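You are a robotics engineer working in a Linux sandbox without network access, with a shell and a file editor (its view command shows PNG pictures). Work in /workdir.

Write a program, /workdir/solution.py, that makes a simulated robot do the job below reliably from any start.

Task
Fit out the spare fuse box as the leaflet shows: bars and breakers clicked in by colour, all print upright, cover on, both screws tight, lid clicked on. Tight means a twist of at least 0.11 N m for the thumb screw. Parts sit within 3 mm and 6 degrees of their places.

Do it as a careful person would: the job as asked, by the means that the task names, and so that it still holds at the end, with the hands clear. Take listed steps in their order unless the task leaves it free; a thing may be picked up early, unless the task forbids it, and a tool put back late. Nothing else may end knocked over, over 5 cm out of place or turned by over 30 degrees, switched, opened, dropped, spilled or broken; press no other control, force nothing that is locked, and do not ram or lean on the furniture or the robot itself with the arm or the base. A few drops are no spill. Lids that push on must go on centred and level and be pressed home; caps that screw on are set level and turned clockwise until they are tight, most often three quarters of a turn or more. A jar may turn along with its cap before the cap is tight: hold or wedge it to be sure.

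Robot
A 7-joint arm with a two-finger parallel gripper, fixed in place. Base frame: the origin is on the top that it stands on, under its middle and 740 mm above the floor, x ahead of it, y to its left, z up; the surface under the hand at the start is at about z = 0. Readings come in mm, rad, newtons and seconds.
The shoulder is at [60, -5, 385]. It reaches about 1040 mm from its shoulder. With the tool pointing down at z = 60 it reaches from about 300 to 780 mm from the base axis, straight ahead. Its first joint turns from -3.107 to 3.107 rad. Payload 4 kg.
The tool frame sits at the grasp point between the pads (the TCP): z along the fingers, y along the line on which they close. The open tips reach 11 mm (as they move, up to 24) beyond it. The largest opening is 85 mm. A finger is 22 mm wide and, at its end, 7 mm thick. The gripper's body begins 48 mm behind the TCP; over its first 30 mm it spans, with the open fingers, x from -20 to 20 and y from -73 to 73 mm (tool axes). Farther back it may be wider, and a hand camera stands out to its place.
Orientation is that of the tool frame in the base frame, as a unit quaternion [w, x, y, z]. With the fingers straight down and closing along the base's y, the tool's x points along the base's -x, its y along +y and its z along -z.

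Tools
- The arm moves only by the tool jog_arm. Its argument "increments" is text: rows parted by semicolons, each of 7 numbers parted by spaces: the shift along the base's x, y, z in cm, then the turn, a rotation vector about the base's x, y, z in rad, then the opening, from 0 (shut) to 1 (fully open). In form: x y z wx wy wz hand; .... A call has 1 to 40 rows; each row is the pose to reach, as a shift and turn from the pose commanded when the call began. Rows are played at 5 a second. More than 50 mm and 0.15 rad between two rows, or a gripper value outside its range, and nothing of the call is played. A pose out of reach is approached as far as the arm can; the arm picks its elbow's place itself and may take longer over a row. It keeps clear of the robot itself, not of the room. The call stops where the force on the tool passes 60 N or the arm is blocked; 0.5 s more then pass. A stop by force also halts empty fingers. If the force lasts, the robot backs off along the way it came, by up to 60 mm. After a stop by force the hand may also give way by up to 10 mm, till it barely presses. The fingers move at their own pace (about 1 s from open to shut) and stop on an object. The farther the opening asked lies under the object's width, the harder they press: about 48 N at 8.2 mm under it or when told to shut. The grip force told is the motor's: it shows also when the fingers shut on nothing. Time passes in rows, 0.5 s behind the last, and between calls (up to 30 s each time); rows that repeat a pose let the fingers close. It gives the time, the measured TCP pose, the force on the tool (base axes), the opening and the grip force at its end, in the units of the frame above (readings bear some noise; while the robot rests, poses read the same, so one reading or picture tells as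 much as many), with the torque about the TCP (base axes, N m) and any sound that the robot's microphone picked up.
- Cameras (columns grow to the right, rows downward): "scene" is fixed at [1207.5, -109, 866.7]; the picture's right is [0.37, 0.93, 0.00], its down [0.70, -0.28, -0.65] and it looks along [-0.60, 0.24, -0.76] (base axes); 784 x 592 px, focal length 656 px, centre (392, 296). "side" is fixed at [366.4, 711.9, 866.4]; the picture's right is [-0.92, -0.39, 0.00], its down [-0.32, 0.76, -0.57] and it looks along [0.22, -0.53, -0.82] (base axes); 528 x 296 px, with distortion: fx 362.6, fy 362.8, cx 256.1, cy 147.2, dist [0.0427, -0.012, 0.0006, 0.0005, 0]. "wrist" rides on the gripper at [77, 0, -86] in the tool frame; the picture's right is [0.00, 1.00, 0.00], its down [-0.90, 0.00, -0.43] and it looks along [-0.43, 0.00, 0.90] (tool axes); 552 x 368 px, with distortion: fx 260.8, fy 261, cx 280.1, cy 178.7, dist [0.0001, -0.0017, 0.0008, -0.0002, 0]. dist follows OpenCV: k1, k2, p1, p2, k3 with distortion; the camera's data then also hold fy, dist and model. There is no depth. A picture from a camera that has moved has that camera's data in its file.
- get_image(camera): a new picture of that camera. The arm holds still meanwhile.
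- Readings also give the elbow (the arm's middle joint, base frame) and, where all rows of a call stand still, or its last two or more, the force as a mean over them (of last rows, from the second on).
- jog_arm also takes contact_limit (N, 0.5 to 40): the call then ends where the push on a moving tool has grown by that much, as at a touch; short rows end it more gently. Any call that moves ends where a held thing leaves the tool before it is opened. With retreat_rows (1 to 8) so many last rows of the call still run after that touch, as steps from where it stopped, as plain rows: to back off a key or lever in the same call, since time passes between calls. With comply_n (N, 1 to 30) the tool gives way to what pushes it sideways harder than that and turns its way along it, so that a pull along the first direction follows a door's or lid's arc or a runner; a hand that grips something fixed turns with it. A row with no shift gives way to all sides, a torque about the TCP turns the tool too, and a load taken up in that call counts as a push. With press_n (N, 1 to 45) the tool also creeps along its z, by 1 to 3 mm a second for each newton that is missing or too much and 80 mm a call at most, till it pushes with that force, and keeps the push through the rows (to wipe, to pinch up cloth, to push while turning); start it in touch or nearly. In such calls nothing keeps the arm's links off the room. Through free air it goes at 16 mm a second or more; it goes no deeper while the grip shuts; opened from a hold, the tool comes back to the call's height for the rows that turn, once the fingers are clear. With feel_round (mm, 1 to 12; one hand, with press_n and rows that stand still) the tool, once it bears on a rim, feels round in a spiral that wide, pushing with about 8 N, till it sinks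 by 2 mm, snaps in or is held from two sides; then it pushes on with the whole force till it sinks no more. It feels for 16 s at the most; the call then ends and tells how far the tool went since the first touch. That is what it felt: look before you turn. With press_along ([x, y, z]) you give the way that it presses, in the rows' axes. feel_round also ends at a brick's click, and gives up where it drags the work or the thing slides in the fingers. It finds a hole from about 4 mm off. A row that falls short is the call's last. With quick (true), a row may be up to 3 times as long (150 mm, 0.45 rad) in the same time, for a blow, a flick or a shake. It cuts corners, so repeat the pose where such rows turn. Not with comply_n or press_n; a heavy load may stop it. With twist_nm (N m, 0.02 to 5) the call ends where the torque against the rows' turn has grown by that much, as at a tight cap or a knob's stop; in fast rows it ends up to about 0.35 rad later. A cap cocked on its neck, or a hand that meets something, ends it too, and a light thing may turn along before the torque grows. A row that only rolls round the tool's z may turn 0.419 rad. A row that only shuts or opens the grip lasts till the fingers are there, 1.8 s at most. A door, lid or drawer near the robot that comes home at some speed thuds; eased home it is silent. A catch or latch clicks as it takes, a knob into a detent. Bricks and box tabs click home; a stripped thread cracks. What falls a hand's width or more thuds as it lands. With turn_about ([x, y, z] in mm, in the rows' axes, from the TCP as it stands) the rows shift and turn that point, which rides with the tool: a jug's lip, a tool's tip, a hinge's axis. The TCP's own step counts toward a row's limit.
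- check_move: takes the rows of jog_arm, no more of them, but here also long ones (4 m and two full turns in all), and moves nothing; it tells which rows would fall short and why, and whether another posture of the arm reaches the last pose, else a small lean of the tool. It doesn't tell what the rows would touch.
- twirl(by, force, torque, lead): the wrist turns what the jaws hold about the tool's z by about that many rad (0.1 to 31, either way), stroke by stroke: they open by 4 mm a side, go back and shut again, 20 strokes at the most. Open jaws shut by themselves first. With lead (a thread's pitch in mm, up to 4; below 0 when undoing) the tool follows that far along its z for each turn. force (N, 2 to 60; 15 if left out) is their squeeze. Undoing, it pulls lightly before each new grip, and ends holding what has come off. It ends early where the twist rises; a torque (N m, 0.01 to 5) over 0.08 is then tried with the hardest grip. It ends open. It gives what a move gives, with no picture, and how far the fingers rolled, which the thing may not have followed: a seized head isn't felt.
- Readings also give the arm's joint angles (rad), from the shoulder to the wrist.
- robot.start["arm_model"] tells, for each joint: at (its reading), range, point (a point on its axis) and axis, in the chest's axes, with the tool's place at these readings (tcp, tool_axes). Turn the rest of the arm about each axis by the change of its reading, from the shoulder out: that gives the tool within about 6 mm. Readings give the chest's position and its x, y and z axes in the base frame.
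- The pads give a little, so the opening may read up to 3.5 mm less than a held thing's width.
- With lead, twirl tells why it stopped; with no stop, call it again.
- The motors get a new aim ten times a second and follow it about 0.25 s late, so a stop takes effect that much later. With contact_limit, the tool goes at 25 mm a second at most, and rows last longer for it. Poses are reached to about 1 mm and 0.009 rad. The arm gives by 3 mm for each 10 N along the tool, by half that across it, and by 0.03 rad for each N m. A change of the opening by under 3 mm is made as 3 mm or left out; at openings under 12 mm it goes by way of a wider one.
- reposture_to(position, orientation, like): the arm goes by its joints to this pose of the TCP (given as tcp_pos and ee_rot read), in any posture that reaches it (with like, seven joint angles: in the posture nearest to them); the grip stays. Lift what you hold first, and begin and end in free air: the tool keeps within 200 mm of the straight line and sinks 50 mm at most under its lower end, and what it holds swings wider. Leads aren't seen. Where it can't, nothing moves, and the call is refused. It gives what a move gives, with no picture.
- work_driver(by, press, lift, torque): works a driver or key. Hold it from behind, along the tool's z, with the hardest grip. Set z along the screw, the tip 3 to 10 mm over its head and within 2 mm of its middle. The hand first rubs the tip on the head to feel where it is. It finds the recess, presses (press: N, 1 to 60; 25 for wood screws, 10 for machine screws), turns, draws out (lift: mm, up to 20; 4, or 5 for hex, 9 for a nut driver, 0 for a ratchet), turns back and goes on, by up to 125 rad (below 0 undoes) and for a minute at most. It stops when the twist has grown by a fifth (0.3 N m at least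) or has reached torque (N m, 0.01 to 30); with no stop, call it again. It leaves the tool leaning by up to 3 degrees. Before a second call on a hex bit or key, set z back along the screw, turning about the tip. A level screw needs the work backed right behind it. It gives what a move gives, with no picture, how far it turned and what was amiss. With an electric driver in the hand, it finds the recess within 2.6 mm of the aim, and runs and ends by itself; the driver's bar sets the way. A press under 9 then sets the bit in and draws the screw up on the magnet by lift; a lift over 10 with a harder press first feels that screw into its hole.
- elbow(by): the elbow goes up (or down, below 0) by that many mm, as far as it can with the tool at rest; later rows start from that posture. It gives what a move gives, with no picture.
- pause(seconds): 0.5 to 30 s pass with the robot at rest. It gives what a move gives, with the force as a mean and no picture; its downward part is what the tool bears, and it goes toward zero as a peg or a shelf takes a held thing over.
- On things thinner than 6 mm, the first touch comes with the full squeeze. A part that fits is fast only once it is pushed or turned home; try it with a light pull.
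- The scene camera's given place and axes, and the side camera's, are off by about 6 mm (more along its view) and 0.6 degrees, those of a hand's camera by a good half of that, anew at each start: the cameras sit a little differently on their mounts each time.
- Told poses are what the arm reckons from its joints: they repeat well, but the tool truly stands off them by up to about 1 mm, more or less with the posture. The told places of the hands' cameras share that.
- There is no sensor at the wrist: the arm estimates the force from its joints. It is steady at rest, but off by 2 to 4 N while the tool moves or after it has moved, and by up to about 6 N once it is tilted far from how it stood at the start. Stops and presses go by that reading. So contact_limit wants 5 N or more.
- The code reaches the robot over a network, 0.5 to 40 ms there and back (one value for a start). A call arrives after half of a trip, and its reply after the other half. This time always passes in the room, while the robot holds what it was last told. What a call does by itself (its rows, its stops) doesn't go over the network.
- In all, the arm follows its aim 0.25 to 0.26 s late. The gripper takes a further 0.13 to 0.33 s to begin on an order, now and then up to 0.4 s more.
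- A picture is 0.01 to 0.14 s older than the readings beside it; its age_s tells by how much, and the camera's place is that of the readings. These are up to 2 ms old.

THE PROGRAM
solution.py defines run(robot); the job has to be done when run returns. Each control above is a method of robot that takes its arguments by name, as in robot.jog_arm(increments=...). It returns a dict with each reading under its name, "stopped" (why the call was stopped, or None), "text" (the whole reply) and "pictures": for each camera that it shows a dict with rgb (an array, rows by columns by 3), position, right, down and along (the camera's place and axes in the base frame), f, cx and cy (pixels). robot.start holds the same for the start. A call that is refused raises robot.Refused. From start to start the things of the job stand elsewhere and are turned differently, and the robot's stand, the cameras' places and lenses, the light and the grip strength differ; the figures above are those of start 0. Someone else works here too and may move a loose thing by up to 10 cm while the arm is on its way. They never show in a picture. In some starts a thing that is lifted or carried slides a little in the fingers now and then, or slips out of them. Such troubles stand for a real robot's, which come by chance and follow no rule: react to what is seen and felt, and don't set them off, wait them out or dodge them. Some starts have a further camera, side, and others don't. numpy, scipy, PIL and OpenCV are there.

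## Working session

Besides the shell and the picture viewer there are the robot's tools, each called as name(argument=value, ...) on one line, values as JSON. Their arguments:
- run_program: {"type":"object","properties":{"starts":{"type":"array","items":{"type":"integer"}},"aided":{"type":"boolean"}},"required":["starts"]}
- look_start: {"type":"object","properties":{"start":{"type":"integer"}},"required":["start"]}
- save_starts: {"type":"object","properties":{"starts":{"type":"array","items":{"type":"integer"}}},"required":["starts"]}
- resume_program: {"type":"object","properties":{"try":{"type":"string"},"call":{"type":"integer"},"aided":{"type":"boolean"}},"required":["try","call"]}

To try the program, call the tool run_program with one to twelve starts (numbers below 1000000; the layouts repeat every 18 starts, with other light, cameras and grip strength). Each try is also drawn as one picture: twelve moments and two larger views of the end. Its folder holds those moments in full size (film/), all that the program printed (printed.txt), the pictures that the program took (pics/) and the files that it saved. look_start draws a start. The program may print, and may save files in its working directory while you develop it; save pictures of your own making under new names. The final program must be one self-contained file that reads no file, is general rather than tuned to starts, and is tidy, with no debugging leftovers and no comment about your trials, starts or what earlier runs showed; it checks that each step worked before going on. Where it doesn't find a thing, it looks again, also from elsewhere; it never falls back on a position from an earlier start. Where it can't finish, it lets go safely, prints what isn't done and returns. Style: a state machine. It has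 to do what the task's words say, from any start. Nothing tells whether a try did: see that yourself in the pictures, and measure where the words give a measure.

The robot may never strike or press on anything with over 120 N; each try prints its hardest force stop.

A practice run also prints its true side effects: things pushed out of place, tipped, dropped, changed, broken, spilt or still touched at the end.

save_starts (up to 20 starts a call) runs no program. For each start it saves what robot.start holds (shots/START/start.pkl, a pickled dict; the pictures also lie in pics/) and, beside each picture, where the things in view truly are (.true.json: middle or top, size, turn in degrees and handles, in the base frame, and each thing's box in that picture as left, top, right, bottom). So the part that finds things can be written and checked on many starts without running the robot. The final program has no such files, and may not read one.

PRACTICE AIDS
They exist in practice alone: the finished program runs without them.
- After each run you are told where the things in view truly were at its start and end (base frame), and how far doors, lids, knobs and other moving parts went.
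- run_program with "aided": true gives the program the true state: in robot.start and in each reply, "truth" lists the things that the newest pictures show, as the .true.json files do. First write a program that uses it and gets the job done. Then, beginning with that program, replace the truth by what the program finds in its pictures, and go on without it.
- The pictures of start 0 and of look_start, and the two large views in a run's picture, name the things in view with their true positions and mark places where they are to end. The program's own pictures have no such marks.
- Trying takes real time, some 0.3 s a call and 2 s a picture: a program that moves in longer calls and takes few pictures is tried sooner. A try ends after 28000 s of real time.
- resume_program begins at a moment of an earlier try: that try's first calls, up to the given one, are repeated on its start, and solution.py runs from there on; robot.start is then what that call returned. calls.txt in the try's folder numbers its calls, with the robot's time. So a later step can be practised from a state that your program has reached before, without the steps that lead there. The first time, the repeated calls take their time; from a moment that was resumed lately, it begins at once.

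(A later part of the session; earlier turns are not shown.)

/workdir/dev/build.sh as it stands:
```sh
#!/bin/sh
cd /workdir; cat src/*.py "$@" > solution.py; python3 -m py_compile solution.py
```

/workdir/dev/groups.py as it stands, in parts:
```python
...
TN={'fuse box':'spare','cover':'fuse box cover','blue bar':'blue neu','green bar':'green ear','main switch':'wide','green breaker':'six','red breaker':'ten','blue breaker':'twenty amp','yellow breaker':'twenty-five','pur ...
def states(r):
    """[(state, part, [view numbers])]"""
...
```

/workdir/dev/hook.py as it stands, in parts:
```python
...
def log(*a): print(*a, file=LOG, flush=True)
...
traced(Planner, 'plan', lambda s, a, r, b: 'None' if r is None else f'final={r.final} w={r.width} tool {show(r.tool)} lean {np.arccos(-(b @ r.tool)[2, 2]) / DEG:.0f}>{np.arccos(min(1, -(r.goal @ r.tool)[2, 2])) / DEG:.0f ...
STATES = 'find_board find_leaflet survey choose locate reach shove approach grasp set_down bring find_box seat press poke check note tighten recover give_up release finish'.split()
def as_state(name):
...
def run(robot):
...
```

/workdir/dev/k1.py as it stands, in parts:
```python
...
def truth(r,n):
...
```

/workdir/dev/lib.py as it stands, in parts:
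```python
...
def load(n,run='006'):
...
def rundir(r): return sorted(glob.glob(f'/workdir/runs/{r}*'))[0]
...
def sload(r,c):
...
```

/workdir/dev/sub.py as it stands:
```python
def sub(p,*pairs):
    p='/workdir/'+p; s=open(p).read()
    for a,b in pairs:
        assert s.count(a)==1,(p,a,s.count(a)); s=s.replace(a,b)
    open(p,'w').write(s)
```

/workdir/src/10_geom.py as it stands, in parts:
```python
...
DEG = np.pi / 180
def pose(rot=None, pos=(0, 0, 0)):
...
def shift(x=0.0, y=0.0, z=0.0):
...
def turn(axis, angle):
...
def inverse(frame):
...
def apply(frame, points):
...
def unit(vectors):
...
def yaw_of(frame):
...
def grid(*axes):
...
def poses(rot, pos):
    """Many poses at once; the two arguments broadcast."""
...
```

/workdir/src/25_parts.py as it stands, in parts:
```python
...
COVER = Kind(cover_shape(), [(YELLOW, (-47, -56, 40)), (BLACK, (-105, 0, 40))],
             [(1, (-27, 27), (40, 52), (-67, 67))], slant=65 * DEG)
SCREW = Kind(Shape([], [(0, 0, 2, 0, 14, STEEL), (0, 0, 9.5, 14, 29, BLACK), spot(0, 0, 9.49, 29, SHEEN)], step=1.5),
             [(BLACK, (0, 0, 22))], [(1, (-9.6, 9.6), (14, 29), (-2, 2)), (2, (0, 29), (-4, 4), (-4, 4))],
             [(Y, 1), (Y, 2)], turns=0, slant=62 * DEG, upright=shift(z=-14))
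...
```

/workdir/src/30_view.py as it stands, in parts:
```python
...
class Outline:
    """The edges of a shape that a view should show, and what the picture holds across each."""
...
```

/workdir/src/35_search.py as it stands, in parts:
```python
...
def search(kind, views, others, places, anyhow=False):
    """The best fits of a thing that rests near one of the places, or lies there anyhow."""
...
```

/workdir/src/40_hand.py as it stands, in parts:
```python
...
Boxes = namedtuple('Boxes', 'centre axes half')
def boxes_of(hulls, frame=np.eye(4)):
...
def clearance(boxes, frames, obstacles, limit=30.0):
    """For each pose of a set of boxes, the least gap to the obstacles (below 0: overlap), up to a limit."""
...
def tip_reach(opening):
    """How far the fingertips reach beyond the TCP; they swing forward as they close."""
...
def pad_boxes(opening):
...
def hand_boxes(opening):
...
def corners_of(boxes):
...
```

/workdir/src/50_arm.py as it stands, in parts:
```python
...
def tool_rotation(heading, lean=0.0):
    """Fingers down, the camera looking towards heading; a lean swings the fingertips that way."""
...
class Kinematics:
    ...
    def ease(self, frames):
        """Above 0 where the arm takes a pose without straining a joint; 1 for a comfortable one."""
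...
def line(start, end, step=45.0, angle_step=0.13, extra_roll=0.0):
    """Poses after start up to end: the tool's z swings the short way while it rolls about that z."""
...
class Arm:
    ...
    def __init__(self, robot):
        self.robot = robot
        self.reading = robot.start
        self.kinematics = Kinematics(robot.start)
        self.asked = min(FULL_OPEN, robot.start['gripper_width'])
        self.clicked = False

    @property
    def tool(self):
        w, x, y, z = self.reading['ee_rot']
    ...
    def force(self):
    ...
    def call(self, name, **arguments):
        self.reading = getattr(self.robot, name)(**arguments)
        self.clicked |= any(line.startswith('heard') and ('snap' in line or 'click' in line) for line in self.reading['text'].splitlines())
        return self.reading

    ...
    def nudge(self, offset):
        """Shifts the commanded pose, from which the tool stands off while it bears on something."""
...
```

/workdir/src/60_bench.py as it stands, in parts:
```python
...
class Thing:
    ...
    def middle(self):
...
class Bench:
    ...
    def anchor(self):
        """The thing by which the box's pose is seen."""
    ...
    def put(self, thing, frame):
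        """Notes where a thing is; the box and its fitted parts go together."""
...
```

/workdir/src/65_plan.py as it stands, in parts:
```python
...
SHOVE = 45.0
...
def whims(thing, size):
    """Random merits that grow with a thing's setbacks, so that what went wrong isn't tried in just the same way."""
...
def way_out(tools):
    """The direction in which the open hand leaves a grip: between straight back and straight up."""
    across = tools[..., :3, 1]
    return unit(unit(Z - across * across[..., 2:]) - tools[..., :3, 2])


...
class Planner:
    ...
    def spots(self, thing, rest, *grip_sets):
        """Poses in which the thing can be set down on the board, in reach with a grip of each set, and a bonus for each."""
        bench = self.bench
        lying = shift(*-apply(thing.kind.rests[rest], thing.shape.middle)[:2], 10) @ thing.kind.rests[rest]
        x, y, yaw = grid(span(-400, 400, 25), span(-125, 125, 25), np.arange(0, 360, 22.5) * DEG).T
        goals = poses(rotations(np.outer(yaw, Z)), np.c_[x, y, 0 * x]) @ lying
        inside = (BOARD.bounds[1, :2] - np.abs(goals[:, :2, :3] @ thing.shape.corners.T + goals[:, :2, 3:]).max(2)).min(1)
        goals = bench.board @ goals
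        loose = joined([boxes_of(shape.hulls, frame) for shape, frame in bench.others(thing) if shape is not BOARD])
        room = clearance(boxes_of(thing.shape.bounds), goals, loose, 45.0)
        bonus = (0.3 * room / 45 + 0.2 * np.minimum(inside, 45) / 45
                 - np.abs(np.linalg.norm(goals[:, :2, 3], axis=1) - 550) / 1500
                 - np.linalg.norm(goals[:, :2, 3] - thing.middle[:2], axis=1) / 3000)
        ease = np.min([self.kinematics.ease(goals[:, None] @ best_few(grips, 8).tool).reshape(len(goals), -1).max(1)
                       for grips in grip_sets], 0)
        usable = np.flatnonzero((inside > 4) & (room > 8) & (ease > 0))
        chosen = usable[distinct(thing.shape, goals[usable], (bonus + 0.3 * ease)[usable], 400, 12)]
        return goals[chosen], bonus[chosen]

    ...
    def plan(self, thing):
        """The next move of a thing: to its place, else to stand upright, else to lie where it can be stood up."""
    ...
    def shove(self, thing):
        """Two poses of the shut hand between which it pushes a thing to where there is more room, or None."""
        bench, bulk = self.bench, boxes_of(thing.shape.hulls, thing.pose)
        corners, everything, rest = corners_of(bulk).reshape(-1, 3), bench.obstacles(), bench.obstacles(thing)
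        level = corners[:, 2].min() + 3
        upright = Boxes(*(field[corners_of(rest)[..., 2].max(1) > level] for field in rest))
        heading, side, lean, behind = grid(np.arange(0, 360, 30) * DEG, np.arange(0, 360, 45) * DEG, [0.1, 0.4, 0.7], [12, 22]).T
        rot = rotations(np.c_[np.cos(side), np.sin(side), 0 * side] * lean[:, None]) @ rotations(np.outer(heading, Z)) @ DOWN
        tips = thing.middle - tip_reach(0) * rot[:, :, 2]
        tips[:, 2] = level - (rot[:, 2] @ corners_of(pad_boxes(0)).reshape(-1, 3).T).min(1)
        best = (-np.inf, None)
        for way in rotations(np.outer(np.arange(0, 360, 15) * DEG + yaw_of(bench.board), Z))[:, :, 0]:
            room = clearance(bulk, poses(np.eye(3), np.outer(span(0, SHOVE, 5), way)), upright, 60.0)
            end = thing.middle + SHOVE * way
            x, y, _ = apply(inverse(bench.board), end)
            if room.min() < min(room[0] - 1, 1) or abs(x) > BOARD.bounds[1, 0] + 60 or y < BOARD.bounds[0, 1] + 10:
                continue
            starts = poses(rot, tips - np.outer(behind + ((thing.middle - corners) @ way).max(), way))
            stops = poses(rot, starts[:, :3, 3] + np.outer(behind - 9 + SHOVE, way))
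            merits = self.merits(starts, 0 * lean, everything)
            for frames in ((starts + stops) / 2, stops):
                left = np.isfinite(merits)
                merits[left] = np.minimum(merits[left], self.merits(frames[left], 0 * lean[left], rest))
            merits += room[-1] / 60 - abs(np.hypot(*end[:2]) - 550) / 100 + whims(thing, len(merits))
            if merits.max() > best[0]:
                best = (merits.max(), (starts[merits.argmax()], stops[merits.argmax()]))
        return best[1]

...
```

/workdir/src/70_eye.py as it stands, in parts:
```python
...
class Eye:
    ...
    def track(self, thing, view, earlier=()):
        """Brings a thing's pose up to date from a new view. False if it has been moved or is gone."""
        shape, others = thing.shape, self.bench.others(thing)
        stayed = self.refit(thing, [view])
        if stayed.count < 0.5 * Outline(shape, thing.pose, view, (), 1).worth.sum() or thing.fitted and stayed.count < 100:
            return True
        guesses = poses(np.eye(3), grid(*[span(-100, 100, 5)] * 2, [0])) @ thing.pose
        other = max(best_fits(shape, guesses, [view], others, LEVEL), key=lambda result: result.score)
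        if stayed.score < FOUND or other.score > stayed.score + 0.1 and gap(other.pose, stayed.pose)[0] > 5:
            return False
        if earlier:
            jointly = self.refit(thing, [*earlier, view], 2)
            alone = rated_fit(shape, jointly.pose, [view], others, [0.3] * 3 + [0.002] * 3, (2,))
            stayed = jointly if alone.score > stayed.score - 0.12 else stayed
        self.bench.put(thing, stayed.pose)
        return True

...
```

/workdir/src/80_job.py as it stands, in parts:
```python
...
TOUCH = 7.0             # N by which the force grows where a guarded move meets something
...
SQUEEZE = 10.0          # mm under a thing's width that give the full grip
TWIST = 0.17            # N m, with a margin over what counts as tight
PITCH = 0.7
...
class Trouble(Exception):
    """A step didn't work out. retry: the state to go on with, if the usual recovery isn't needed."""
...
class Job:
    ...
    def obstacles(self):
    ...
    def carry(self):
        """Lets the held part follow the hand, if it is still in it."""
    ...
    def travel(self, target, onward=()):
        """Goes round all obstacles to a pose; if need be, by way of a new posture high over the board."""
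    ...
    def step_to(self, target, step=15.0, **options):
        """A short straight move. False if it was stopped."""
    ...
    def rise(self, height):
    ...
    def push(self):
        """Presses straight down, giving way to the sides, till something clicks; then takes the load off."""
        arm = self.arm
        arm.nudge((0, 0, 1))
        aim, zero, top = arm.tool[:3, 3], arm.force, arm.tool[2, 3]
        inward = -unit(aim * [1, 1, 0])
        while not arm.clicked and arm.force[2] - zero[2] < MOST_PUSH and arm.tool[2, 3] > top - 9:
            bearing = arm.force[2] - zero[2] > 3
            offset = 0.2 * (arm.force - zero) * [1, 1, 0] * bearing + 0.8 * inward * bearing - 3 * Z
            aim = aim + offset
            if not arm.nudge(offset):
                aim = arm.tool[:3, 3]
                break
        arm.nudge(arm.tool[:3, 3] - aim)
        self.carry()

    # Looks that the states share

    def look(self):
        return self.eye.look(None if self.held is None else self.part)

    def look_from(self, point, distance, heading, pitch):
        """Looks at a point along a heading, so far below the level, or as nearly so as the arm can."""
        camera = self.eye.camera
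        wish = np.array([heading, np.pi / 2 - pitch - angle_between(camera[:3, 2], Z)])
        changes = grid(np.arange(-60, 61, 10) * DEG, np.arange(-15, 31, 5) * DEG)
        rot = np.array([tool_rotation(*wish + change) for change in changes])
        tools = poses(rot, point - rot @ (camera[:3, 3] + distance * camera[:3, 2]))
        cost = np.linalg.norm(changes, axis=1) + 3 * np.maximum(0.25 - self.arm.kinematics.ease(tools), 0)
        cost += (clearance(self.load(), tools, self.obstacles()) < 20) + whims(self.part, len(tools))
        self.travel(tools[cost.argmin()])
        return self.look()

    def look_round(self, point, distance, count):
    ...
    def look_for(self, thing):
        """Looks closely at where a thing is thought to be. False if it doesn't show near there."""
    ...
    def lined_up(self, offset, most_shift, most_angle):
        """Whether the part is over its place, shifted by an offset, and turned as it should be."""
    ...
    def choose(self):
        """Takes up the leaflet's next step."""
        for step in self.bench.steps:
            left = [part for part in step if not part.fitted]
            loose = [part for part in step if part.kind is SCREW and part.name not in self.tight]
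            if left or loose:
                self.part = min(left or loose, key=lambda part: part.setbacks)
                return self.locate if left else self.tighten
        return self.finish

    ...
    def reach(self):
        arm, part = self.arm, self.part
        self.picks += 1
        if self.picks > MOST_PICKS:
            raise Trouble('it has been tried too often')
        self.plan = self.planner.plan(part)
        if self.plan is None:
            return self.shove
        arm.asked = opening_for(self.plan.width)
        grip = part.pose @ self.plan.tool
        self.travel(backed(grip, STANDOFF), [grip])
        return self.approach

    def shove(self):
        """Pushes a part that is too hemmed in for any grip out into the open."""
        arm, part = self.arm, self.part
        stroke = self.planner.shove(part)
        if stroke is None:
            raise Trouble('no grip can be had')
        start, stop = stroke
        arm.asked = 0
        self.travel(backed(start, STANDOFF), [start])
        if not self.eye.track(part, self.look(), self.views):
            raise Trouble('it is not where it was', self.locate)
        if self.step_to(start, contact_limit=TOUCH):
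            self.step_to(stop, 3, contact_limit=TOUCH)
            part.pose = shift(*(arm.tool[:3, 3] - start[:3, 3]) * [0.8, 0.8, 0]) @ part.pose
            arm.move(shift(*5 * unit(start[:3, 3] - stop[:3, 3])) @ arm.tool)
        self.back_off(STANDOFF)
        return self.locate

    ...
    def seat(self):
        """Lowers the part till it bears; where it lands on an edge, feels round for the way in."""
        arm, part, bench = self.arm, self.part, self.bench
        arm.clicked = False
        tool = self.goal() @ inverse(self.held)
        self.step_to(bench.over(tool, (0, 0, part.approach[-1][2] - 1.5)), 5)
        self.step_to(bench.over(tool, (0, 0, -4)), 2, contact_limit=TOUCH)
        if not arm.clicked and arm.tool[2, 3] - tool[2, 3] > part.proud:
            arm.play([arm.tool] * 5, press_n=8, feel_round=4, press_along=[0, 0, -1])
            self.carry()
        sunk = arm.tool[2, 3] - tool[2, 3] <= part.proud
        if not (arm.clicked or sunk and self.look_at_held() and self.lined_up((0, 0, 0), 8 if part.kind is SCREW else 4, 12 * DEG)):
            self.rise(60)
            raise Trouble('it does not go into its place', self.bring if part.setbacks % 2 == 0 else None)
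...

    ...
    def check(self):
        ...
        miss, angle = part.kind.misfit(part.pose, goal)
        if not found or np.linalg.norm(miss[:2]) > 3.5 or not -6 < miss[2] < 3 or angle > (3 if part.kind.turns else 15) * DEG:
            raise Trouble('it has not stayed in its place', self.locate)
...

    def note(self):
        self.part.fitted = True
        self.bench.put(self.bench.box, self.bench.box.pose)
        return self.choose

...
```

```bash
cd /workdir; export OMP_NUM_THREADS=1 OPENBLAS_NUM_THREADS=1; grep -oh "heard: [a-z, ]*" runs/0[12]*/log.txt | sort | uniq -c; grep -H "pop" runs/0[12]*/log.txt | sed 's/  */ /g' | cut -c1-140; cat > /tmp/t.py <<'EOF'
exec(open('/workdir/dev/groups.py').read())
r='028_start18'
for st,name,ks in states(r):
    if name in('green breaker','red breaker') and st in('bring','seat') or (name=='red breaker' and st=='locate'):
        for k in ks: print(st,name,k,[(x['name'][:4],x['centre']) for x in truth(r,k) if x['name'][:3] in('six','wid')])
print(truth(r,ks[0] if ks else 120)[0])
EOF
python3 /tmp/t.py; grep -A3 "#278 t" runs/028_start18/log.txt | sed 's/  */ /g' | cut -c1-250;  grep -B2 "#278 t" runs/028_start18/log.txt | sed 's/  */ /g' | cut -c1-150
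```

```text
      1 heard: pop, snap
    247 heard: snap
      2 heard: thud
      1 heard: thud, thud
runs/028_start18/log.txt: #286 t=545 jog_ax5 press=8 feel_=4 -> [517.9 98.8 95.2] F[ 4.1 -3.9 -2.3] w44.8 stopped in row 5: it sank and bear
bring green breaker 94 [('wide', [495.0, 119.0, 56.0]), ('six ', [516.0, 100.0, 134.0])]
bring green breaker 95 [('wide', [495.0, 119.0, 56.0]), ('six ', [517.0, 101.0, 78.0])]
bring green breaker 96 [('wide', [495.0, 119.0, 56.0]), ('six ', [517.0, 101.0, 133.0])]
bring green breaker 97 [('wide', [495.0, 119.0, 56.0]), ('six ', [517.0, 101.0, 77.0])]
locate red breaker 98 [('wide', [495.0, 120.0, 57.0]), ('six ', [515.0, 102.0, 56.0])]
locate red breaker 99 [('wide', [495.0, 120.0, 57.0]), ('six ', [515.0, 102.0, 56.0])]
locate red breaker 107 [('wide', [495.0, 120.0, 57.0]), ('six ', [515.0, 102.0, 56.0])]
locate red breaker 108 [('wide', [495.0, 120.0, 57.0]), ('six ', [515.0, 102.0, 56.0])]
bring red breaker 113 [('wide', [495.0, 120.0, 57.0]), ('six ', [515.0, 102.0, 56.0])]
bring red breaker 114 [('wide', [495.0, 120.0, 57.0]), ('six ', [515.0, 102.0, 56.0])]
seat red breaker 115 [('wide', [495.0, 120.0, 57.0]), ('six ', [515.0, 102.0, 56.0])]
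{'name': 'spare fuse box', 'centre': [529.0, 90.0, 39.0], 'size': [260.0, 170.0, 59.0], 'yaw': -41.0, 'tilt': 0, 'foot_top_z': [10.0, 69.0]}
 #278 t=524 jog_ax5 press=8 feel_=4 -> [518.5 98.2 96.5] F[ 1.4 -0.6 1.8] w44.8 stopped in row 5: it sank and bears again, or is held from t ['the tool went since the first touch: [0.0, 0.3, 0.1]']
 #279 t=526 jog_ax8 -> [518.6 98.6 156.3] F[ 0.5 -2. -0.4] w44.8 
!! TROUBLE green breaker it does not go into its place 
== bring green breaker #279 t=526 real=858
 #276 t=514 jog_ax2 -> [519.1 98.7 114.5] F[ 2.2 -0.1 -1.3] w44.8 
 #277 t=518 jog_ax15 conta=7.0 -> [518.5 97.9 96.5] F[ 1.9 -2.5 2.1] w44.8 stopped in row 12: the force on the tool changed by as much 
 #278 t=524 jog_ax5 press=8 feel_=4 -> [518.5 98.2 96.5] F[ 1.4 -0.6 1.8] w44.8 stopped in row 5: it sank and bears again, or is held from t ['the too
```

```bash
cd /workdir; export OMP_NUM_THREADS=1 OPENBLAS_NUM_THREADS=1; cat > dev/g8.py <<'EOF'
exec(open('/workdir/dev/groups.py').read())
# true heights of the parts: just before the click, and the last seen
import os
for d in sorted(glob.glob('/workdir/runs/'+(sys.argv[1] if len(sys.argv)>1 else '02[789]')+'*')):
    r=os.path.basename(d); pre=[]; last={}
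    for st,name,ks in states(r):
        for k in ks:
            T=truth(r,k)
            for x in T:
                if x['name'][:3] in('six','wid','ten','twe','thi','blu','gre','smo') and 'centre' in x: last[x['name']]=x['centre'][2]
            if st=='seat':
                x=[x for x in T if x['name'].startswith(TN[name])]
                if x and 'screw' not in name: pre.append(int(x[0]['centre'][2]))
    print(r,'pre',pre,'last',[int(last[k]) for k in sorted(last)])
EOF
python3 dev/g8.py; ls runs/028_start18 | grep -v "\.pk$"; cat runs/028_start18/printed.txt | tail -5
```

```text
027_start11 pre [43, 43] last [42, 42, 48, 20, 48, 48, 48, 48, 28]
027_start12 pre [43, 43, 57, 57, 57, 57, 57, 57, 58, 90] last [42, 42, 56, 90, 56, 56, 56, 56, 56]
027_start13 pre [43, 43, 57, 57, 57, 57, 57, 57, 58, 91] last [42, 42, 56, 91, 56, 56, 56, 56, 56]
027_start15 pre [43, 43, 57, 57, 57, 57, 57, 57, 58, 90] last [42, 42, 56, 90, 56, 56, 56, 56, 56]
027_start16 pre [43, 43, 57, 57, 57, 57, 57, 57, 58, 91] last [42, 42, 56, 91, 56, 56, 56, 56, 56]
027_start5 pre [44, 43, 57, 57, 57, 57, 57, 57, 58, 90] last [42, 42, 56, 90, 56, 56, 56, 56, 56]
027_start7 pre [43, 43, 57, 57, 57, 57, 57, 57, 58] last [42, 42, 56, 108, 56, 56, 56, 56, 56]
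027_start8 pre [43, 43, 57, 57, 57, 57, 57, 57, 58] last [42, 42, 56, 20, 56, 56, 56, 56, 56]
028_start18 pre [43, 43, 57, 57, 57, 57, 57, 58, 90] last [42, 42, 56, 90, 56, 56, 56, 56, 57]
028_start19 pre [43, 43, 57, 57, 57, 57, 57, 57, 58, 91] last [42, 42, 56, 91, 56, 56, 56, 56, 56]
028_start21 pre [43, 43, 58, 57, 57, 57, 57, 57, 58, 90] last [42, 42, 56, 90, 56, 56, 56, 56, 56]
028_start22 pre [] last [10, 16, 48, 20, 48, 48, 48, 48, 28]
028_start24 pre [] last [16, 16, 48, 20, 48, 48, 48, 48, 26]
028_start26 pre [43, 43, 57, 57, 57, 57, 57, 57, 58, 90] last [42, 42, 56, 90, 56, 56, 56, 56, 56]
028_start29 pre [43, 43, 57, 57, 57, 57, 57, 57, 58, 90] last [42, 42, 56, 90, 56, 56, 56, 56, 56]
028_start35 pre [43, 43, 57, 57, 57, 57, 57, 57, 58, 90] last [42, 42, 56, 90, 56, 56, 56, 56, 56]
029_start40 pre [43, 43, 43, 43, 58, 57, 57, 57, 57, 57, 58, 58, 90] last [42, 42, 56, 90, 56, 56, 56, 56, 56]
029_start41 pre [43, 43, 57, 57, 57, 57, 57, 57, 58, 91] last [42, 42, 56, 91, 56, 56, 56, 56, 56]
029_start42 pre [43, 43] last [42, 42, 48, 20, 48, 48, 48, 48, -702]
029_start43 pre [43, 43, 57, 57, 57, 57, 57, 57, 58, 90] last [42, 42, 56, 90, 56, 56, 56, 56, 56]
029_start45 pre [43, 43, 57, 57, 57, 57, 57, 57, 58, 91] last [42, 42, 56, 91, 56, 56, 56, 56, 56]
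029_start46 pre [43, 43, 57, 57, 57, 57, 57, 57, 58, 90] last [42, 42, 56, 90, 56, 56, 56, 56, 56]
029_start48 pre [43, 43, 57, 57, 57, 57, 57, 57, 58, 90] last [42, 42, 56, 90, 56, 56, 56, 56, 56]
029_start50 pre [43, 43, 57, 57, 57, 57, 57, 57, 58, 91] last [42, 42, 56, 91, 56, 56, 56, 56, 56]
calls.txt
film
film.png
log.txt
pics
printed.txt
solution.py
blue bar: it has left the fingers
green breaker: it does not go into its place
red breaker: it has left the fingers
The fuse box is fitted out.
```

```bash
cd /workdir
cat > /tmp/e2.py <<'EOF'
exec(open('/workdir/dev/sub.py').read())
sub('src/50_arm.py',
("""        self.clicked = False

    @property
    def tool""","""        self.clicked = False    # set when a catch is heard to take
        self.popped = False     # set when one is heard to let go

    @property
    def tool"""),
("""        self.clicked |= any(line.startswith('heard') and ('snap' in line or 'click' in line) for line in self.reading['text'].splitlines())
""","""        heard = ' '.join(line for line in self.reading['text'].splitlines() if line.startswith('heard'))
        self.clicked |= 'snap' in heard or 'click' in heard
        self.popped |= 'pop' in heard
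"""))
sub('src/65_plan.py',
('''    """The direction in which the open hand leaves a grip: between straight back and straight up."""
    across = tools[..., :3, 1]
    return unit(unit(Z - across * across[..., 2:]) - tools[..., :3, 2])
''','''    """The direction in which the open hand leaves a grip: straight back, and the more upward the more it leans."""
    across, along = tools[..., :3, 1], tools[..., :3, 2]
    up = unit(Z - across * across[..., 2:])
    return unit(up * np.minimum(2 - 2 * (up * along).sum(-1, keepdims=True) ** 2, 1) - along)
'''),
("""        goals = bench.board @ goals
        loose""","""        inward = np.minimum(y + 125, 125)       # the board's far side is near the table's edge
        goals = bench.board @ goals
        loose"""),
("""0.2 * np.minimum(inside, 45) / 45
""","""0.2 * np.minimum(inside, 45) / 45 + 0.3 * inward / 125
"""),
("""        level = corners[:, 2].min() + 3
        upright = Boxes(*(field[corners_of(rest)[..., 2].max(1) > level] for field in rest))
        heading, side, lean, behind = grid(np.arange(0, 360, 30) * DEG, np.arange(0, 360, 45) * DEG, [0.1, 0.4, 0.7], [12, 22]).T
""","""        level = corners[:, 2].min() + np.clip(np.ptp(corners[:, 2]) / 3, 3, 10)
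        upright = Boxes(*(field[corners_of(rest)[..., 2].max(1) > corners[:, 2].min() + 3] for field in rest))
        heading, side, lean = grid(np.arange(0, 360, 30) * DEG, np.arange(0, 360, 30) * DEG, [0.1, 0.35, 0.6, 0.85]).T
"""),
("""            starts = poses(rot, tips - np.outer(behind + ((thing.middle - corners) @ way).max(), way))
            stops = poses(rot, starts[:, :3, 3] + np.outer(behind - 9 + SHOVE, way))
""","""            starts = poses(rot, tips - (thing.shape.radius + 50) * way)
            for _ in range(6):      # up to just behind the thing
                starts[:, :3, 3] += np.outer(clearance(pad_boxes(0), starts, bulk, 100.0) - 4, way)
            stops = poses(rot, starts[:, :3, 3] + (4 + SHOVE) * way)
"""),
("""            merits += room[-1] / 60 - abs(np.hypot(*end[:2]) - 550) / 100 + whims(thing, len(merits))
""","""            merits += room[-1] / 60 - ((np.hypot(*end[:2]) - 550) / 120) ** 2 + whims(thing, len(merits))
"""))
sub('src/70_eye.py',
("""        if stayed.count < 0.5 * Outline(shape, thing.pose, view, (), 1).worth.sum() or thing.fitted and stayed.count < 100:
            return True
""","""        half = 0.5 * Outline(shape, thing.pose, view, (), 1).worth.sum()
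        if stayed.count < (np.clip(half, 100, 200) if thing.fitted else max(half, 40)):
            return True     # too little of it shows to tell
"""))
sub('src/80_job.py',
("""        arm.nudge(arm.tool[:3, 3] - aim)
        self.carry()
""","""        arm.nudge(arm.tool[:3, 3] - aim)
        self.carry()

    def fingertip_on(self, part):
        \"\"\"The pose of the shut hand in which it touches a part's knob once that part is home.\"\"\"
        goal = self.bench.box.pose @ part.place
        point = apply(goal, part.kind.knob) + tip_reach(0) * Z
        return max((pose(tool_rotation(yaw_of(goal) + side), point) for side in (np.pi / 2, -np.pi / 2)),
                   key=lambda tool: self.arm.kinematics.ease(tool)[0])

    def prod(self, tool):
        \"\"\"Presses down with the shut fingers at a pose, and rises again. True if something clicked.\"\"\"
        self.arm.asked, self.arm.clicked = 0, False
        self.travel(shift(z=30) @ tool, [tool])
        if self.step_to(shift(z=8) @ tool, contact_limit=TOUCH):
            self.step_to(shift(z=-3) @ tool, 2, contact_limit=TOUCH)
            self.push()
        self.rise(80)
        return self.arm.clicked
"""),
("""        arm, part = self.arm, self.part
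        goal = self.goal()
        point = apply(goal, part.kind.knob) + tip_reach(0) * Z
        tool = max((pose(tool_rotation(yaw_of(goal) + side), point) for side in (np.pi / 2, -np.pi / 2)),
                   key=lambda tool: arm.kinematics.ease(tool)[0])
        arm.asked = 0
        self.travel(shift(z=30) @ tool, [tool])
        if self.step_to(shift(z=8) @ tool, contact_limit=TOUCH):
            self.step_to(shift(z=-3) @ tool, 2, contact_limit=TOUCH)
            self.push()
        home = arm.tool[2, 3] - tool[2, 3]
        self.rise(80)
        if not arm.clicked:
            raise Trouble(f'it did not click, and stands {home:.1f} mm proud', self.locate)
        return self.note
""","""        if not self.prod(self.fingertip_on(self.part)):
            raise Trouble('it did not click', self.locate)
        return self.note

    def reseat(self):
        \"\"\"A catch has let go, and the sound doesn't tell which: presses again on every clicked part that lies open.\"\"\"
        print('A part has sprung out of its catch.')
        for part in self.bench.parts:
            if part.fitted and part.kind.knob is not None:
                tool = self.fingertip_on(part)
                if clearance(hand_boxes(0), shift(z=3) @ tool, self.obstacles())[0] > 0:
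                    self.prod(tool)
        self.arm.popped = False
        return self.choose
"""),
("""        \"\"\"Takes up the leaflet's next step.\"\"\"
""","""        \"\"\"Takes up the leaflet's next step.\"\"\"
        if self.arm.popped:
            return self.reseat
"""),
("""        if not arm.clicked and arm.tool[2, 3] - tool[2, 3] > part.proud:
            arm.play""","""        if part in bench.bars + bench.modules and part.proud < arm.tool[2, 3] - tool[2, 3] < part.proud + 4:
            self.push()     # it may only have slid out of the fingers a little, unseen
        if not arm.clicked and arm.tool[2, 3] - tool[2, 3] > part.proud:
            arm.play"""),
("""self.lined_up((0, 0, 0), 8 if part.kind is SCREW else 4, 12 * DEG)):""","""self.lined_up((0, 0, 0), 4 if part.kind.knob else DRAG, 12 * DEG)):"""),
("""np.linalg.norm(miss[:2]) > 3.5 or not -6 < miss[2] < 3 or angle > (3 if part.kind.turns else 15) * DEG:""",
 """np.linalg.norm(miss[:2]) > DRAG or not -6 < miss[2] < 3 or angle > (6 if part.kind.turns else 15) * DEG:"""),
("""        self.bench.put(self.bench.box, self.bench.box.pose)
""","""        self.bench.put(self.bench.anchor, self.bench.anchor.pose)
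"""),
("""TWIST = 0.17 ""","""DRAG = 10.0             # mm by which the loose box may go along while a part feels for its place
TWIST = 0.17 """))
EOF
python3 /tmp/e2.py; dev/build.sh; sed -n '/def shove/,/return best/p' src/65_plan.py; sed -n 75,126p src/40_hand.py
```

```text
    def shove(self, thing):
        """Two poses of the shut hand between which it pushes a thing to where there is more room, or None."""
        bench, bulk = self.bench, boxes_of(thing.shape.hulls, thing.pose)
        corners, everything, rest = corners_of(bulk).reshape(-1, 3), bench.obstacles(), bench.obstacles(thing)
        level = corners[:, 2].min() + np.clip(np.ptp(corners[:, 2]) / 3, 3, 10)
        upright = Boxes(*(field[corners_of(rest)[..., 2].max(1) > corners[:, 2].min() + 3] for field in rest))
        heading, side, lean = grid(np.arange(0, 360, 30) * DEG, np.arange(0, 360, 30) * DEG, [0.1, 0.35, 0.6, 0.85]).T
        rot = rotations(np.c_[np.cos(side), np.sin(side), 0 * side] * lean[:, None]) @ rotations(np.outer(heading, Z)) @ DOWN
        tips = thing.middle - tip_reach(0) * rot[:, :, 2]
        tips[:, 2] = level - (rot[:, 2] @ corners_of(pad_boxes(0)).reshape(-1, 3).T).min(1)
        best = (-np.inf, None)
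        for way in rotations(np.outer(np.arange(0, 360, 15) * DEG + yaw_of(bench.board), Z))[:, :, 0]:
            room = clearance(bulk, poses(np.eye(3), np.outer(span(0, SHOVE, 5), way)), upright, 60.0)
            end = thing.middle + SHOVE * way
            x, y, _ = apply(inverse(bench.board), end)
            if room.min() < min(room[0] - 1, 1) or abs(x) > BOARD.bounds[1, 0] + 60 or y < BOARD.bounds[0, 1] + 10:
                continue
            starts = poses(rot, tips - (thing.shape.radius + 50) * way)
            for _ in range(6):      # up to just behind the thing
                starts[:, :3, 3] += np.outer(clearance(pad_boxes(0), starts, bulk, 100.0) - 4, way)
            stops = poses(rot, starts[:, :3, 3] + (4 + SHOVE) * way)
            merits = self.merits(starts, 0 * lean, everything)
            for frames in ((starts + stops) / 2, stops):
                left = np.isfinite(merits)
                merits[left] = np.minimum(merits[left], self.merits(frames[left], 0 * lean[left], rest))
            merits += room[-1] / 60 - ((np.hypot(*end[:2]) - 550) / 120) ** 2 + whims(thing, len(merits))
            if merits.max() > best[0]:
                best = (merits.max(), (starts[merits.argmax()], stops[merits.argmax()]))
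        return best[1]
    knuckle = crank + 31.7 * np.array([np.cos(angle), np.sin(angle)])
    links = [((13.2, -77.5), inner, 19.5, 6.0), (outer, (side + 7.5, tip - 35.0), 13.5, 6.0),
             (knuckle, outer, 13.5, 6.5), (crank, knuckle, 13.5, 8.0),
             ((side + 11.0, tip - 38.0), (side + 6.0, tip - 13.0), 10.0, 4.0)]
    sets = []
    for s, (a, b, half_width, half_depth) in itertools.product((-1, 1), links):
        a, b = np.array([0, s * a[0], a[1]]), np.array([0, s * b[0], b[1]])
        way = unit(b - a)
        sets.append(Boxes([(a + b) / 2], [np.array([X, np.cross(way, X), way]).T],
                          [[half_width, half_depth, np.linalg.norm(b - a) / 2 + 0.7 * half_depth]]))
    return joined(sets)


PALM = boxes_of([[(-22, -40, -90), (22, 40, -63)]])
BODY = boxes_of([[(-32, -38, -110), (32, 38, -82)],
                 [(-46, -34, -330), (46, 34, -105)], [(-34, -46, -330), (34, 46, -105)],
                 [(62, -14, -116), (100, 14, -80)],
                 [(30, -47, -150), (82, 47, -112)],
                 [(-58, -17, -135), (-40, 17, -90)]])
SIGHT = boxes_of([[(-3, -12, -120), (3, 12, -18)]], shift(z=10) @ turn(Y, -39 * DEG))       # from the camera to the pads
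FOREARM = boxes_of([[(-42, -42, -330), (42, 42, 35)]])      # about the wrist, with z away from the elbow


def body_boxes(opening):
    """All of the hand but its pads."""
    return joined([link_boxes(opening), PALM, BODY])


@lru_cache(maxsize=None)
def hand_boxes(opening):
    return joined([pad_boxes(opening), body_boxes(opening)])


def corners_of(boxes):
    return boxes.centre[:, None] + (grid([-1, 1], [-1, 1], [-1, 1]) * boxes.half[:, None]) @ boxes.axes.transpose(0, 2, 1)


def silhouette(view, solids, margin):
    """1 at the pixels that convex solids, given by their corners, cover or come near."""
    covered = np.zeros(view.clear.shape, np.uint8)
    for pixels in view.project(solids):
        cv2.fillConvexPoly(covered, cv2.convexHull(np.round(pixels).astype(np.int32)), 1)
    return cv2.dilate(covered, np.ones((2 * margin + 1,) * 2, np.uint8))


def mask_hand(view, tool, opening, held=None):
    """Marks the pixels of a wrist view that the hand covers. held: the corners of a thing between the pads."""
    fingers = silhouette(view, apply(tool, corners_of(joined([pad_boxes(opening), link_boxes(opening)]))), 2)
    if held is not None:
        between = np.clip(held, [-80, -opening / 2, -40], [60, opening / 2, 100])
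        fingers *= 1 - silhouette(view, apply(tool, between[None]), 5)
    view.clear *= (1 - fingers) * (1 - silhouette(view, apply(tool, corners_of(PALM)), 2))
```

```bash
cd /workdir; export OMP_NUM_THREADS=1 OPENBLAS_NUM_THREADS=1; cat > /tmp/e3.py <<'EOF'
exec(open('/workdir/dev/sub.py').read())
sub('src/65_plan.py',("bulk, 100.0) - 4, way)","bulk, 100.0) - 6, way)"),("(4 + SHOVE) * way","(6 + SHOVE) * way"))
sub('src/80_job.py',("""            self.push()
        else:
            arm.nudge((0, 0, 2))
""","""            self.push()
        elif arm.force[2] > 3:
            arm.nudge((0, 0, 2))
"""))
EOF
python3 /tmp/e3.py; cat > dev/p4.py <<'EOF'
exec(open('/workdir/dev/lib.py').read())
# shoves needed for far lids / covers
rng=np.random.default_rng(int(sys.argv[2]))
what=sys.argv[1]
import re
L=open(rundir('029_start45')+'/log.txt').read()
c=int(re.search(r'== reach %s #(\d+)'%what,L).group(1))
for i in range(int(sys.argv[3])):
    s,b,P,K,p=sload('029_start45',c)
    if what=='cover': b.lid.pose=b.board@shift(-330,110,10)
    if i:
        if what=='lid': p.pose=b.board@shift(rng.uniform(-420,-300),rng.uniform(-110,130),10)@turn(Z,rng.uniform(0,np.pi))
        else: p.pose=shift(*rng.uniform(-70,70,2),0)@p.pose@turn(Z,rng.uniform(-.5,.5))
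        if clearance(boxes_of(p.shape.hulls),shift(z=3)@p.pose,b.obstacles(p))[0]<0: continue
    out=[np.round(p.middle[:2]),round(yaw_of(p.pose)/DEG)]; t=time.time()
    for k in range(8):
        pl=P.plan(p)
        if pl: out.append('final' if pl.final else 'setdown'); break
        st=P.shove(p)
        if st is None: out.append('NONE'); break
        d=unit(st[1][:3,3]-st[0][:3,3])*42; p.pose=shift(*d)@p.pose; out+=[np.round(d[:2]),f'lean{np.arccos(-st[0][2,2])/DEG:.0f}']
    print(*out,f'{time.time()-t:.0f}s',flush=True)
EOF
(python3 dev/p4.py lid 1 24 > /tmp/a.txt 2>&1 & python3 dev/p4.py cover 2 16 > /tmp/b.txt 2>&1; wait); cat /tmp/a.txt; echo; cat /tmp/b.txt
```

```text
[ 824. -279.] 106 [-36.  21.] lean34 final 5s
[ 814. -289.] 161 final 0s
[ 885. -144.] -149 [-41.  11.] lean49 final 3s
[ 878. -171.] -126 [-41.  11.] lean34 [-41.  11.] lean34 final 5s
[ 888. -297.] -128 [-41.  11.] lean49 [-41.  11.] lean34 [-41. -11.] lean34 [-41. -11.] lean49 [-30. -30.] lean20 [-21. -36.] lean20 NONE 11s
[ 857. -277.] -170 [-30.  30.] lean34 final 3s
[ 957. -155.] -152 [-30.  30.] lean49 [-41.  11.] lean49 [-41.  11.] lean34 final 7s
[ 956. -198.] -90 [-21. -36.] lean49 [-36. -21.] lean49 [-41.  11.] lean49 [-41.  11.] lean34 [-36.  21.] lean34 final 8s
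[ 912. -230.] -48 [-42.  -0.] lean49 [-41.  11.] lean49 final 5s
[ 814. -213.] -127 [-30.  30.] lean34 final 3s
[ 967. -175.] -50 [-30. -30.] lean49 [-41. -11.] lean49 [-42.  -0.] lean49 final 6s
[ 955. -147.] -113 [-21.  36.] lean49 [-41.  11.] lean49 [-41.  11.] lean34 [-42.  -0.] lean34 [-41. -11.] lean34 final 10s
[ 848. -210.] -60 final 0s
[ 925. -258.] -142 [-30.  30.] lean49 [-41.  11.] lean49 [-36.  21.] lean34 final 5s
[ 904. -275.] -71 [-41.  11.] lean49 [-41.  11.] lean34 [-36.  21.] lean34 final 6s
[ 924. -165.] -74 [-42.  -0.] lean49 [-42.  -0.] lean34 [-42.  -0.] lean34 final 6s
[ 888. -215.] -89 [-41.  11.] lean49 [-41.  11.] lean34 [-36.  21.] lean49 final 6s
[ 867. -298.] -102 [-41.  11.] lean49 [-36.  21.] lean34 [-36.  21.] lean34 final 5s
[ 919. -137.] -80 [-42.  -0.] lean49 [-42.  -0.] lean34 [-41. -11.] lean34 final 6s
[ 988. -169.] -71 [11. 41.] lean49 [ 11. -41.] lean49 [  0. -42.] lean49 NONE 3s
[ 796. -247.] -140 final 0s
[ 994. -149.] -109 [ 11. -41.] lean49 [21. 36.] lean49 NONE 2s
[ 815. -252.] -174 final 0s
[ 892. -262.] -80 [-41.  11.] lean49 [-41.  11.] lean34 [-36.  21.] lean34 final 6s

[ 949. -164.] 142 final 3s
[ 892. -150.] 155 final 1s
[ 971. -156.] 122 [11. 41.] lean49 [ 11. -41.] lean49 [11. 41.] lean49 [ 11. -41.] lean49 [ 11. -41.] lean49 [36. 21.] lean49 NONE 10s
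[ 939. -141.] 137 final 0s
[967. -99.] 152 final 1s
[ 934. -208.] 133 final 0s
[ 950. -110.] 157 final 1s
[ 923. -105.] 140 final 1s
[ 976. -219.] 119 [11. 41.] lean49 [11. 41.] lean49 [ 11. -41.] lean49 [21. 36.] lean49 [ 21. -36.] lean49 NONE 9s
[ 907. -111.] 152 final 1s
[ 998. -144.] 136 final 0s
[ 951. -151.] 162 final 0s
[ 940. -109.] 148 final 1s
[ 995. -165.] 153 final 0s
```

```bash
cd /workdir; export OMP_NUM_THREADS=1 OPENBLAS_NUM_THREADS=1; cat > /tmp/t.py <<'EOF'
exec(open('/workdir/dev/lib.py').read())
import re,json
for n in range(18):
    try: T=json.load(open(glob.glob(f'/workdir/shots/{n}/pics/*scene*.true.json')[0]))
    except Exception as e: continue
    T=T['things'] if isinstance(T,dict) else T
    print(n,[(x['name'][-5:],round(np.hypot(*x['centre'][:2])),round(np.degrees(np.arctan2(x['centre'][1],x['centre'][0]))),x['yaw']) for x in T if x['name'] in('fuse box cover','smoked lid')])
L=open(rundir('029_start45')+'/log.txt').read()
c=int(re.search(r'== reach cover #(\d+)',L).group(1))
for yaw in (115,120,125,130,135,-65,-60,-55,-50,-45):
    row=[]
    for r in (880,900,920,940,960,980,1000,1020):
        s,b,P,K,p=sload('029_start45',c); b.lid.pose=None
        p.pose=shift(r*np.cos(-.2),r*np.sin(-.2),10)@turn(Z,yaw*DEG)
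        pl=P.plan(p); row.append('-' if pl is None else 'F' if pl.final else 's')
    print(yaw,*row,flush=True)
EOF
python3 /tmp/t.py
```

```text
0 [('cover', 814, -3, 135.0), ('d lid', 733, -16, -32.0)]
1 [('cover', 866, -5, 135.0), ('d lid', 785, -16, -22.0)]
3 [('cover', 955, -17, 137.0), ('d lid', 761, -22, -58.0)]
4 [('cover', 875, -13, -34.0), ('d lid', 781, -24, 68.0)]
5 [('cover', 892, -8, 135.0), ('d lid', 798, -15, 135.0)]
6 [('cover', 889, -14, -46.0), ('d lid', 784, -25, 135.0)]
7 [('cover', 822, -8, 135.0), ('d lid', 743, -20, 103.0)]
8 [('cover', 822, -8, 135.0), ('d lid', 729, -16, 135.0)]
9 [('cover', 962, -10, 141.0), ('d lid', 869, -19, -74.0)]
10 [('cover', 863, -10, 135.0), ('d lid', 741, -17, -46.0)]
11 [('cover', 822, -8, 135.0), ('d lid', 729, -16, 135.0)]
12 [('cover', 822, -8, 135.0), ('d lid', 675, -17, 137.0)]
13 [('cover', 853, -6, 135.0), ('d lid', 754, -13, 135.0)]
14 [('cover', 822, -8, 135.0), ('d lid', 677, -15, -58.0)]
15 [('cover', 814, -3, 135.0), ('d lid', 765, -16, 126.0)]
16 [('cover', 822, -8, 135.0), ('d lid', 805, -20, 144.0)]
17 [('cover', 879, -15, 135.0), ('d lid', 798, -23, 135.0)]
115 F F F - - - - -
120 F F F F - - - -
125 F F F F F F - -
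130 F F F F F F F -
135 F F F F F F F F
-65 F s s - - - - -
-60 F F s s - - - -
-55 F F s s s s - -
-50 F F F s s s s -
-45 F F F F s s s s
```

```bash
cd /workdir; export OMP_NUM_THREADS=1 OPENBLAS_NUM_THREADS=1; cat > /tmp/e4.py <<'EOF'
exec(open('/workdir/dev/sub.py').read())
sub('src/65_plan.py',
('''        """Two poses of the shut hand between which it pushes a thing to where there is more room, or None."""
''','''        """Two poses of the shut hand between which it pushes a thing nearer or to where there is more room; or None."""
'''),
("""        level = corners[:, 2].min() + np.clip(np.ptp(corners[:, 2]) / 3, 3, 10)
        upright = Boxes(*(field[corners_of(rest)[..., 2].max(1) > corners[:, 2].min() + 3] for field in rest))
""","""        foot, top = corners[:, 2].min(), corners[:, 2].max()
        level, behind = foot + np.clip((top - foot) / 3, 3, 10), thing.shape.radius + 50
        if thing.kind is COVER:     # it is drawn along by its window
            level, behind = top - 16, 0
        upright = Boxes(*(field[corners_of(rest)[..., 2].max(1) > foot + 3] for field in rest))
"""),
("tips - (thing.shape.radius + 50) * way)","tips - behind * way)"))
sub('src/80_job.py',("Pushes a part that is too hemmed in for any grip out into the open.","Pushes a part that is too far off or too hemmed in for any grip."))
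EOF
python3 /tmp/e4.py; cat > /tmp/t.py <<'EOF'
exec(open('/workdir/dev/lib.py').read())
import re
L=open(rundir('029_start45')+'/log.txt').read()
c=int(re.search(r'== reach cover #(\d+)',L).group(1)); print(c)
for yaw,r in ((115,960),(115,1020),(120,1000),(-65,960),(-65,1020),(-55,1020),(100,900),(90,950)):
    s,b,P,K,p=sload('029_start45',c); b.lid.pose=None
    p.pose=shift(r*np.cos(-.2),r*np.sin(-.2),10)@turn(Z,yaw*DEG); out=[yaw,r]
    for k in range(8):
        pl=P.plan(p)
        if pl: out.append('final' if pl.final else 'setdown'); break
        st=P.shove(p)
        if st is None: out.append('NONE'); break
        d=unit(st[1][:3,3]-st[0][:3,3])*42; out+=[np.round(apply(inverse(p.pose)@st[0],(0,0,24))),np.round(d[:2]),f'lean{np.arccos(-st[0][2,2])/DEG:.0f}']; p.pose=shift(*d)@p.pose
    print(*out,flush=True)
EOF
python3 /tmp/t.py; cat dev/res.py
```

```text
363
115 960 [-2. -2. 46.] [-41.  11.] lean49 final
115 1020 NONE
120 1000 [-2. -2. 46.] [-41.  11.] lean49 [-2. -2. 46.] [-41.  11.] lean49 final
-65 960 [ 2.  2. 46.] [-41.  11.] lean49 setdown
-65 1020 NONE
-55 1020 NONE
100 900 [-1. -3. 43.] [-42.  -0.] lean34 [-0.  2. 40.] [-41. -11.] lean20 final
90 950 [-1. -4. 42.] [-41.  11.] lean34 [-0. -5. 42.] [-42.  -0.] lean34 [-0.  1. 40.] [-42.  -0.] lean20 [-2.  1. 40.] [-21. -36.] lean20 final
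# res.py run snapshot_call resume_call [exp.py | state]
import sys,glob,pickle,subprocess,os
d=sorted(glob.glob(f'/workdir/runs/{sys.argv[1]}*'))[0]; c=int(sys.argv[2])
f=sorted(glob.glob(f'{d}/s{c:04d}_*.pk'),key=os.path.getmtime)[-1]; state=f.split('/')[-1][6:-3]
pic=dict(pickle.load(open(sorted(glob.glob(f'{d}/v*.pk'))[0],'rb'))['picture'],rgb=None)
blob=pickle.dumps((pickle.load(open(f'{d}/start.pk','rb')),pickle.load(open(f,'rb')),pic,int(sys.argv[3])))
a=sys.argv[4] if len(sys.argv)>4 else state
code=open(a).read() if a.endswith('.py') else f'def main(job): job.run(job.{a})\n'
open('/workdir/dev/_r.py','w').write(f'RESUME = {blob!r}\n'+code)
subprocess.run(['/workdir/dev/build.sh','dev/hook.py','dev/_r.py']); print(d.split('/')[-1],state)
```

```bash
cd /workdir; sed -i 's/press poke check/press poke reseat check/' dev/hook.py; cat dev/quick.py; cat dev/quick.py > /tmp/exp.py; cat >> /tmp/exp.py <<'EOF'
def main(job):
    job.arm.popped = True
    job.reseat()
    job.part = job.bench.cover
    job.look_for(job.part); job.shove()
    job.run(job.locate)
EOF
python3 dev/res.py 029_start45 363 363 /tmp/exp.py; sed -n '362,365p' runs/029_start45/calls.txt | cut -c1-100
```

```text
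def tighten(self):
    self.tight.add(self.part.name); return self.choose
Job.tighten = tighten
029_start45 reach
362 622.3 s jog_arm
363 622.3 s get_image
364 631.9 s jog_arm
365 637.3 s jog_arm
```

resume_program(try="029_start45", call=363, aided=true)

```text
start 45: the program ran to its end; ended at 2033 s after 830 calls; force stops 0; side effects: none; picture: runs/030_start45/film.png
truly, at the start (base frame, mm): spare fuse box middle [615.0, 23.0, 39.0], turned 135.0 degrees; fuse box cover middle [948.0, -164.0, 36.0], turned 141.0 degrees; blue neutral bar middle [748.0, 57.0, 16.0], turned -72.0 degrees; green earth bar middle [665.0, 168.0, 16.0], turned -168.0 degrees; wide main switch module middle [564.0, 271.0, 28.0], turned -17.0 degrees; six amp breaker middle [391.0, 272.0, 48.0], turned 135.0 degrees; ten amp breaker middle [486.0, 177.0, 48.0], turned 135.0 degrees; twenty amp breaker middle [505.0, 317.0, 48.0], turned 135.0 degrees; twenty-five amp breaker middle [439.0, 225.0, 48.0], turned 135.0 degrees; thirty-two amp breaker middle [457.0, 364.0, 48.0], turned 135.0 degrees; thumb screw middle [430.0, 102.0, 20.0], turned -139.0 degrees; thumb screw middle [332.0, 95.0, 10.0], turned 161.0 degrees; smoked lid middle [823.0, -278.0, 20.0], turned -74.0 degrees
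truly, at the end (base frame, mm): spare fuse box middle [617.0, 24.0, 39.0], turned 135.0 degrees; fuse box cover middle [617.0, 24.0, 58.0], turned 135.0 degrees; blue neutral bar middle [607.0, -44.0, 42.0], turned -45.0 degrees; green earth bar middle [550.0, 13.0, 42.0], turned 135.0 degrees; wide main switch module middle [649.0, -8.0, 56.0], turned 135.0 degrees; six amp breaker middle [630.0, 11.0, 56.0], turned 135.0 degrees; ten amp breaker middle [617.0, 24.0, 56.0], turned 135.0 degrees; twenty amp breaker middle [605.0, 36.0, 56.0], turned 135.0 degrees; twenty-five amp breaker middle [592.0, 49.0, 56.0], turned 135.0 degrees; thirty-two amp breaker middle [579.0, 62.0, 56.0], turned 135.0 degrees; thumb screw middle [543.0, 98.0, 77.0], turned 125.0 degrees; thumb screw middle [692.0, -50.0, 77.0], turned 107.0 degrees; smoked lid middle [620.0, 21.0, 91.0], turned 135.0 degrees; fuse box board middle [641.0, 48.0, 13.0], turned 135.0 degrees
A part has sprung out of its catch.
right screw: it is not where it was
right screw: it is not where it was
lid: it did not click
lid: it is not where it was
lid: it does not show
lid: it does not show
lid: it does not show
lid: it does not show
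lid: it does not show
lid: it does not show
lid: it does not show
lid: it does not show
lid: it does not show
Not done: lid not fitted
```

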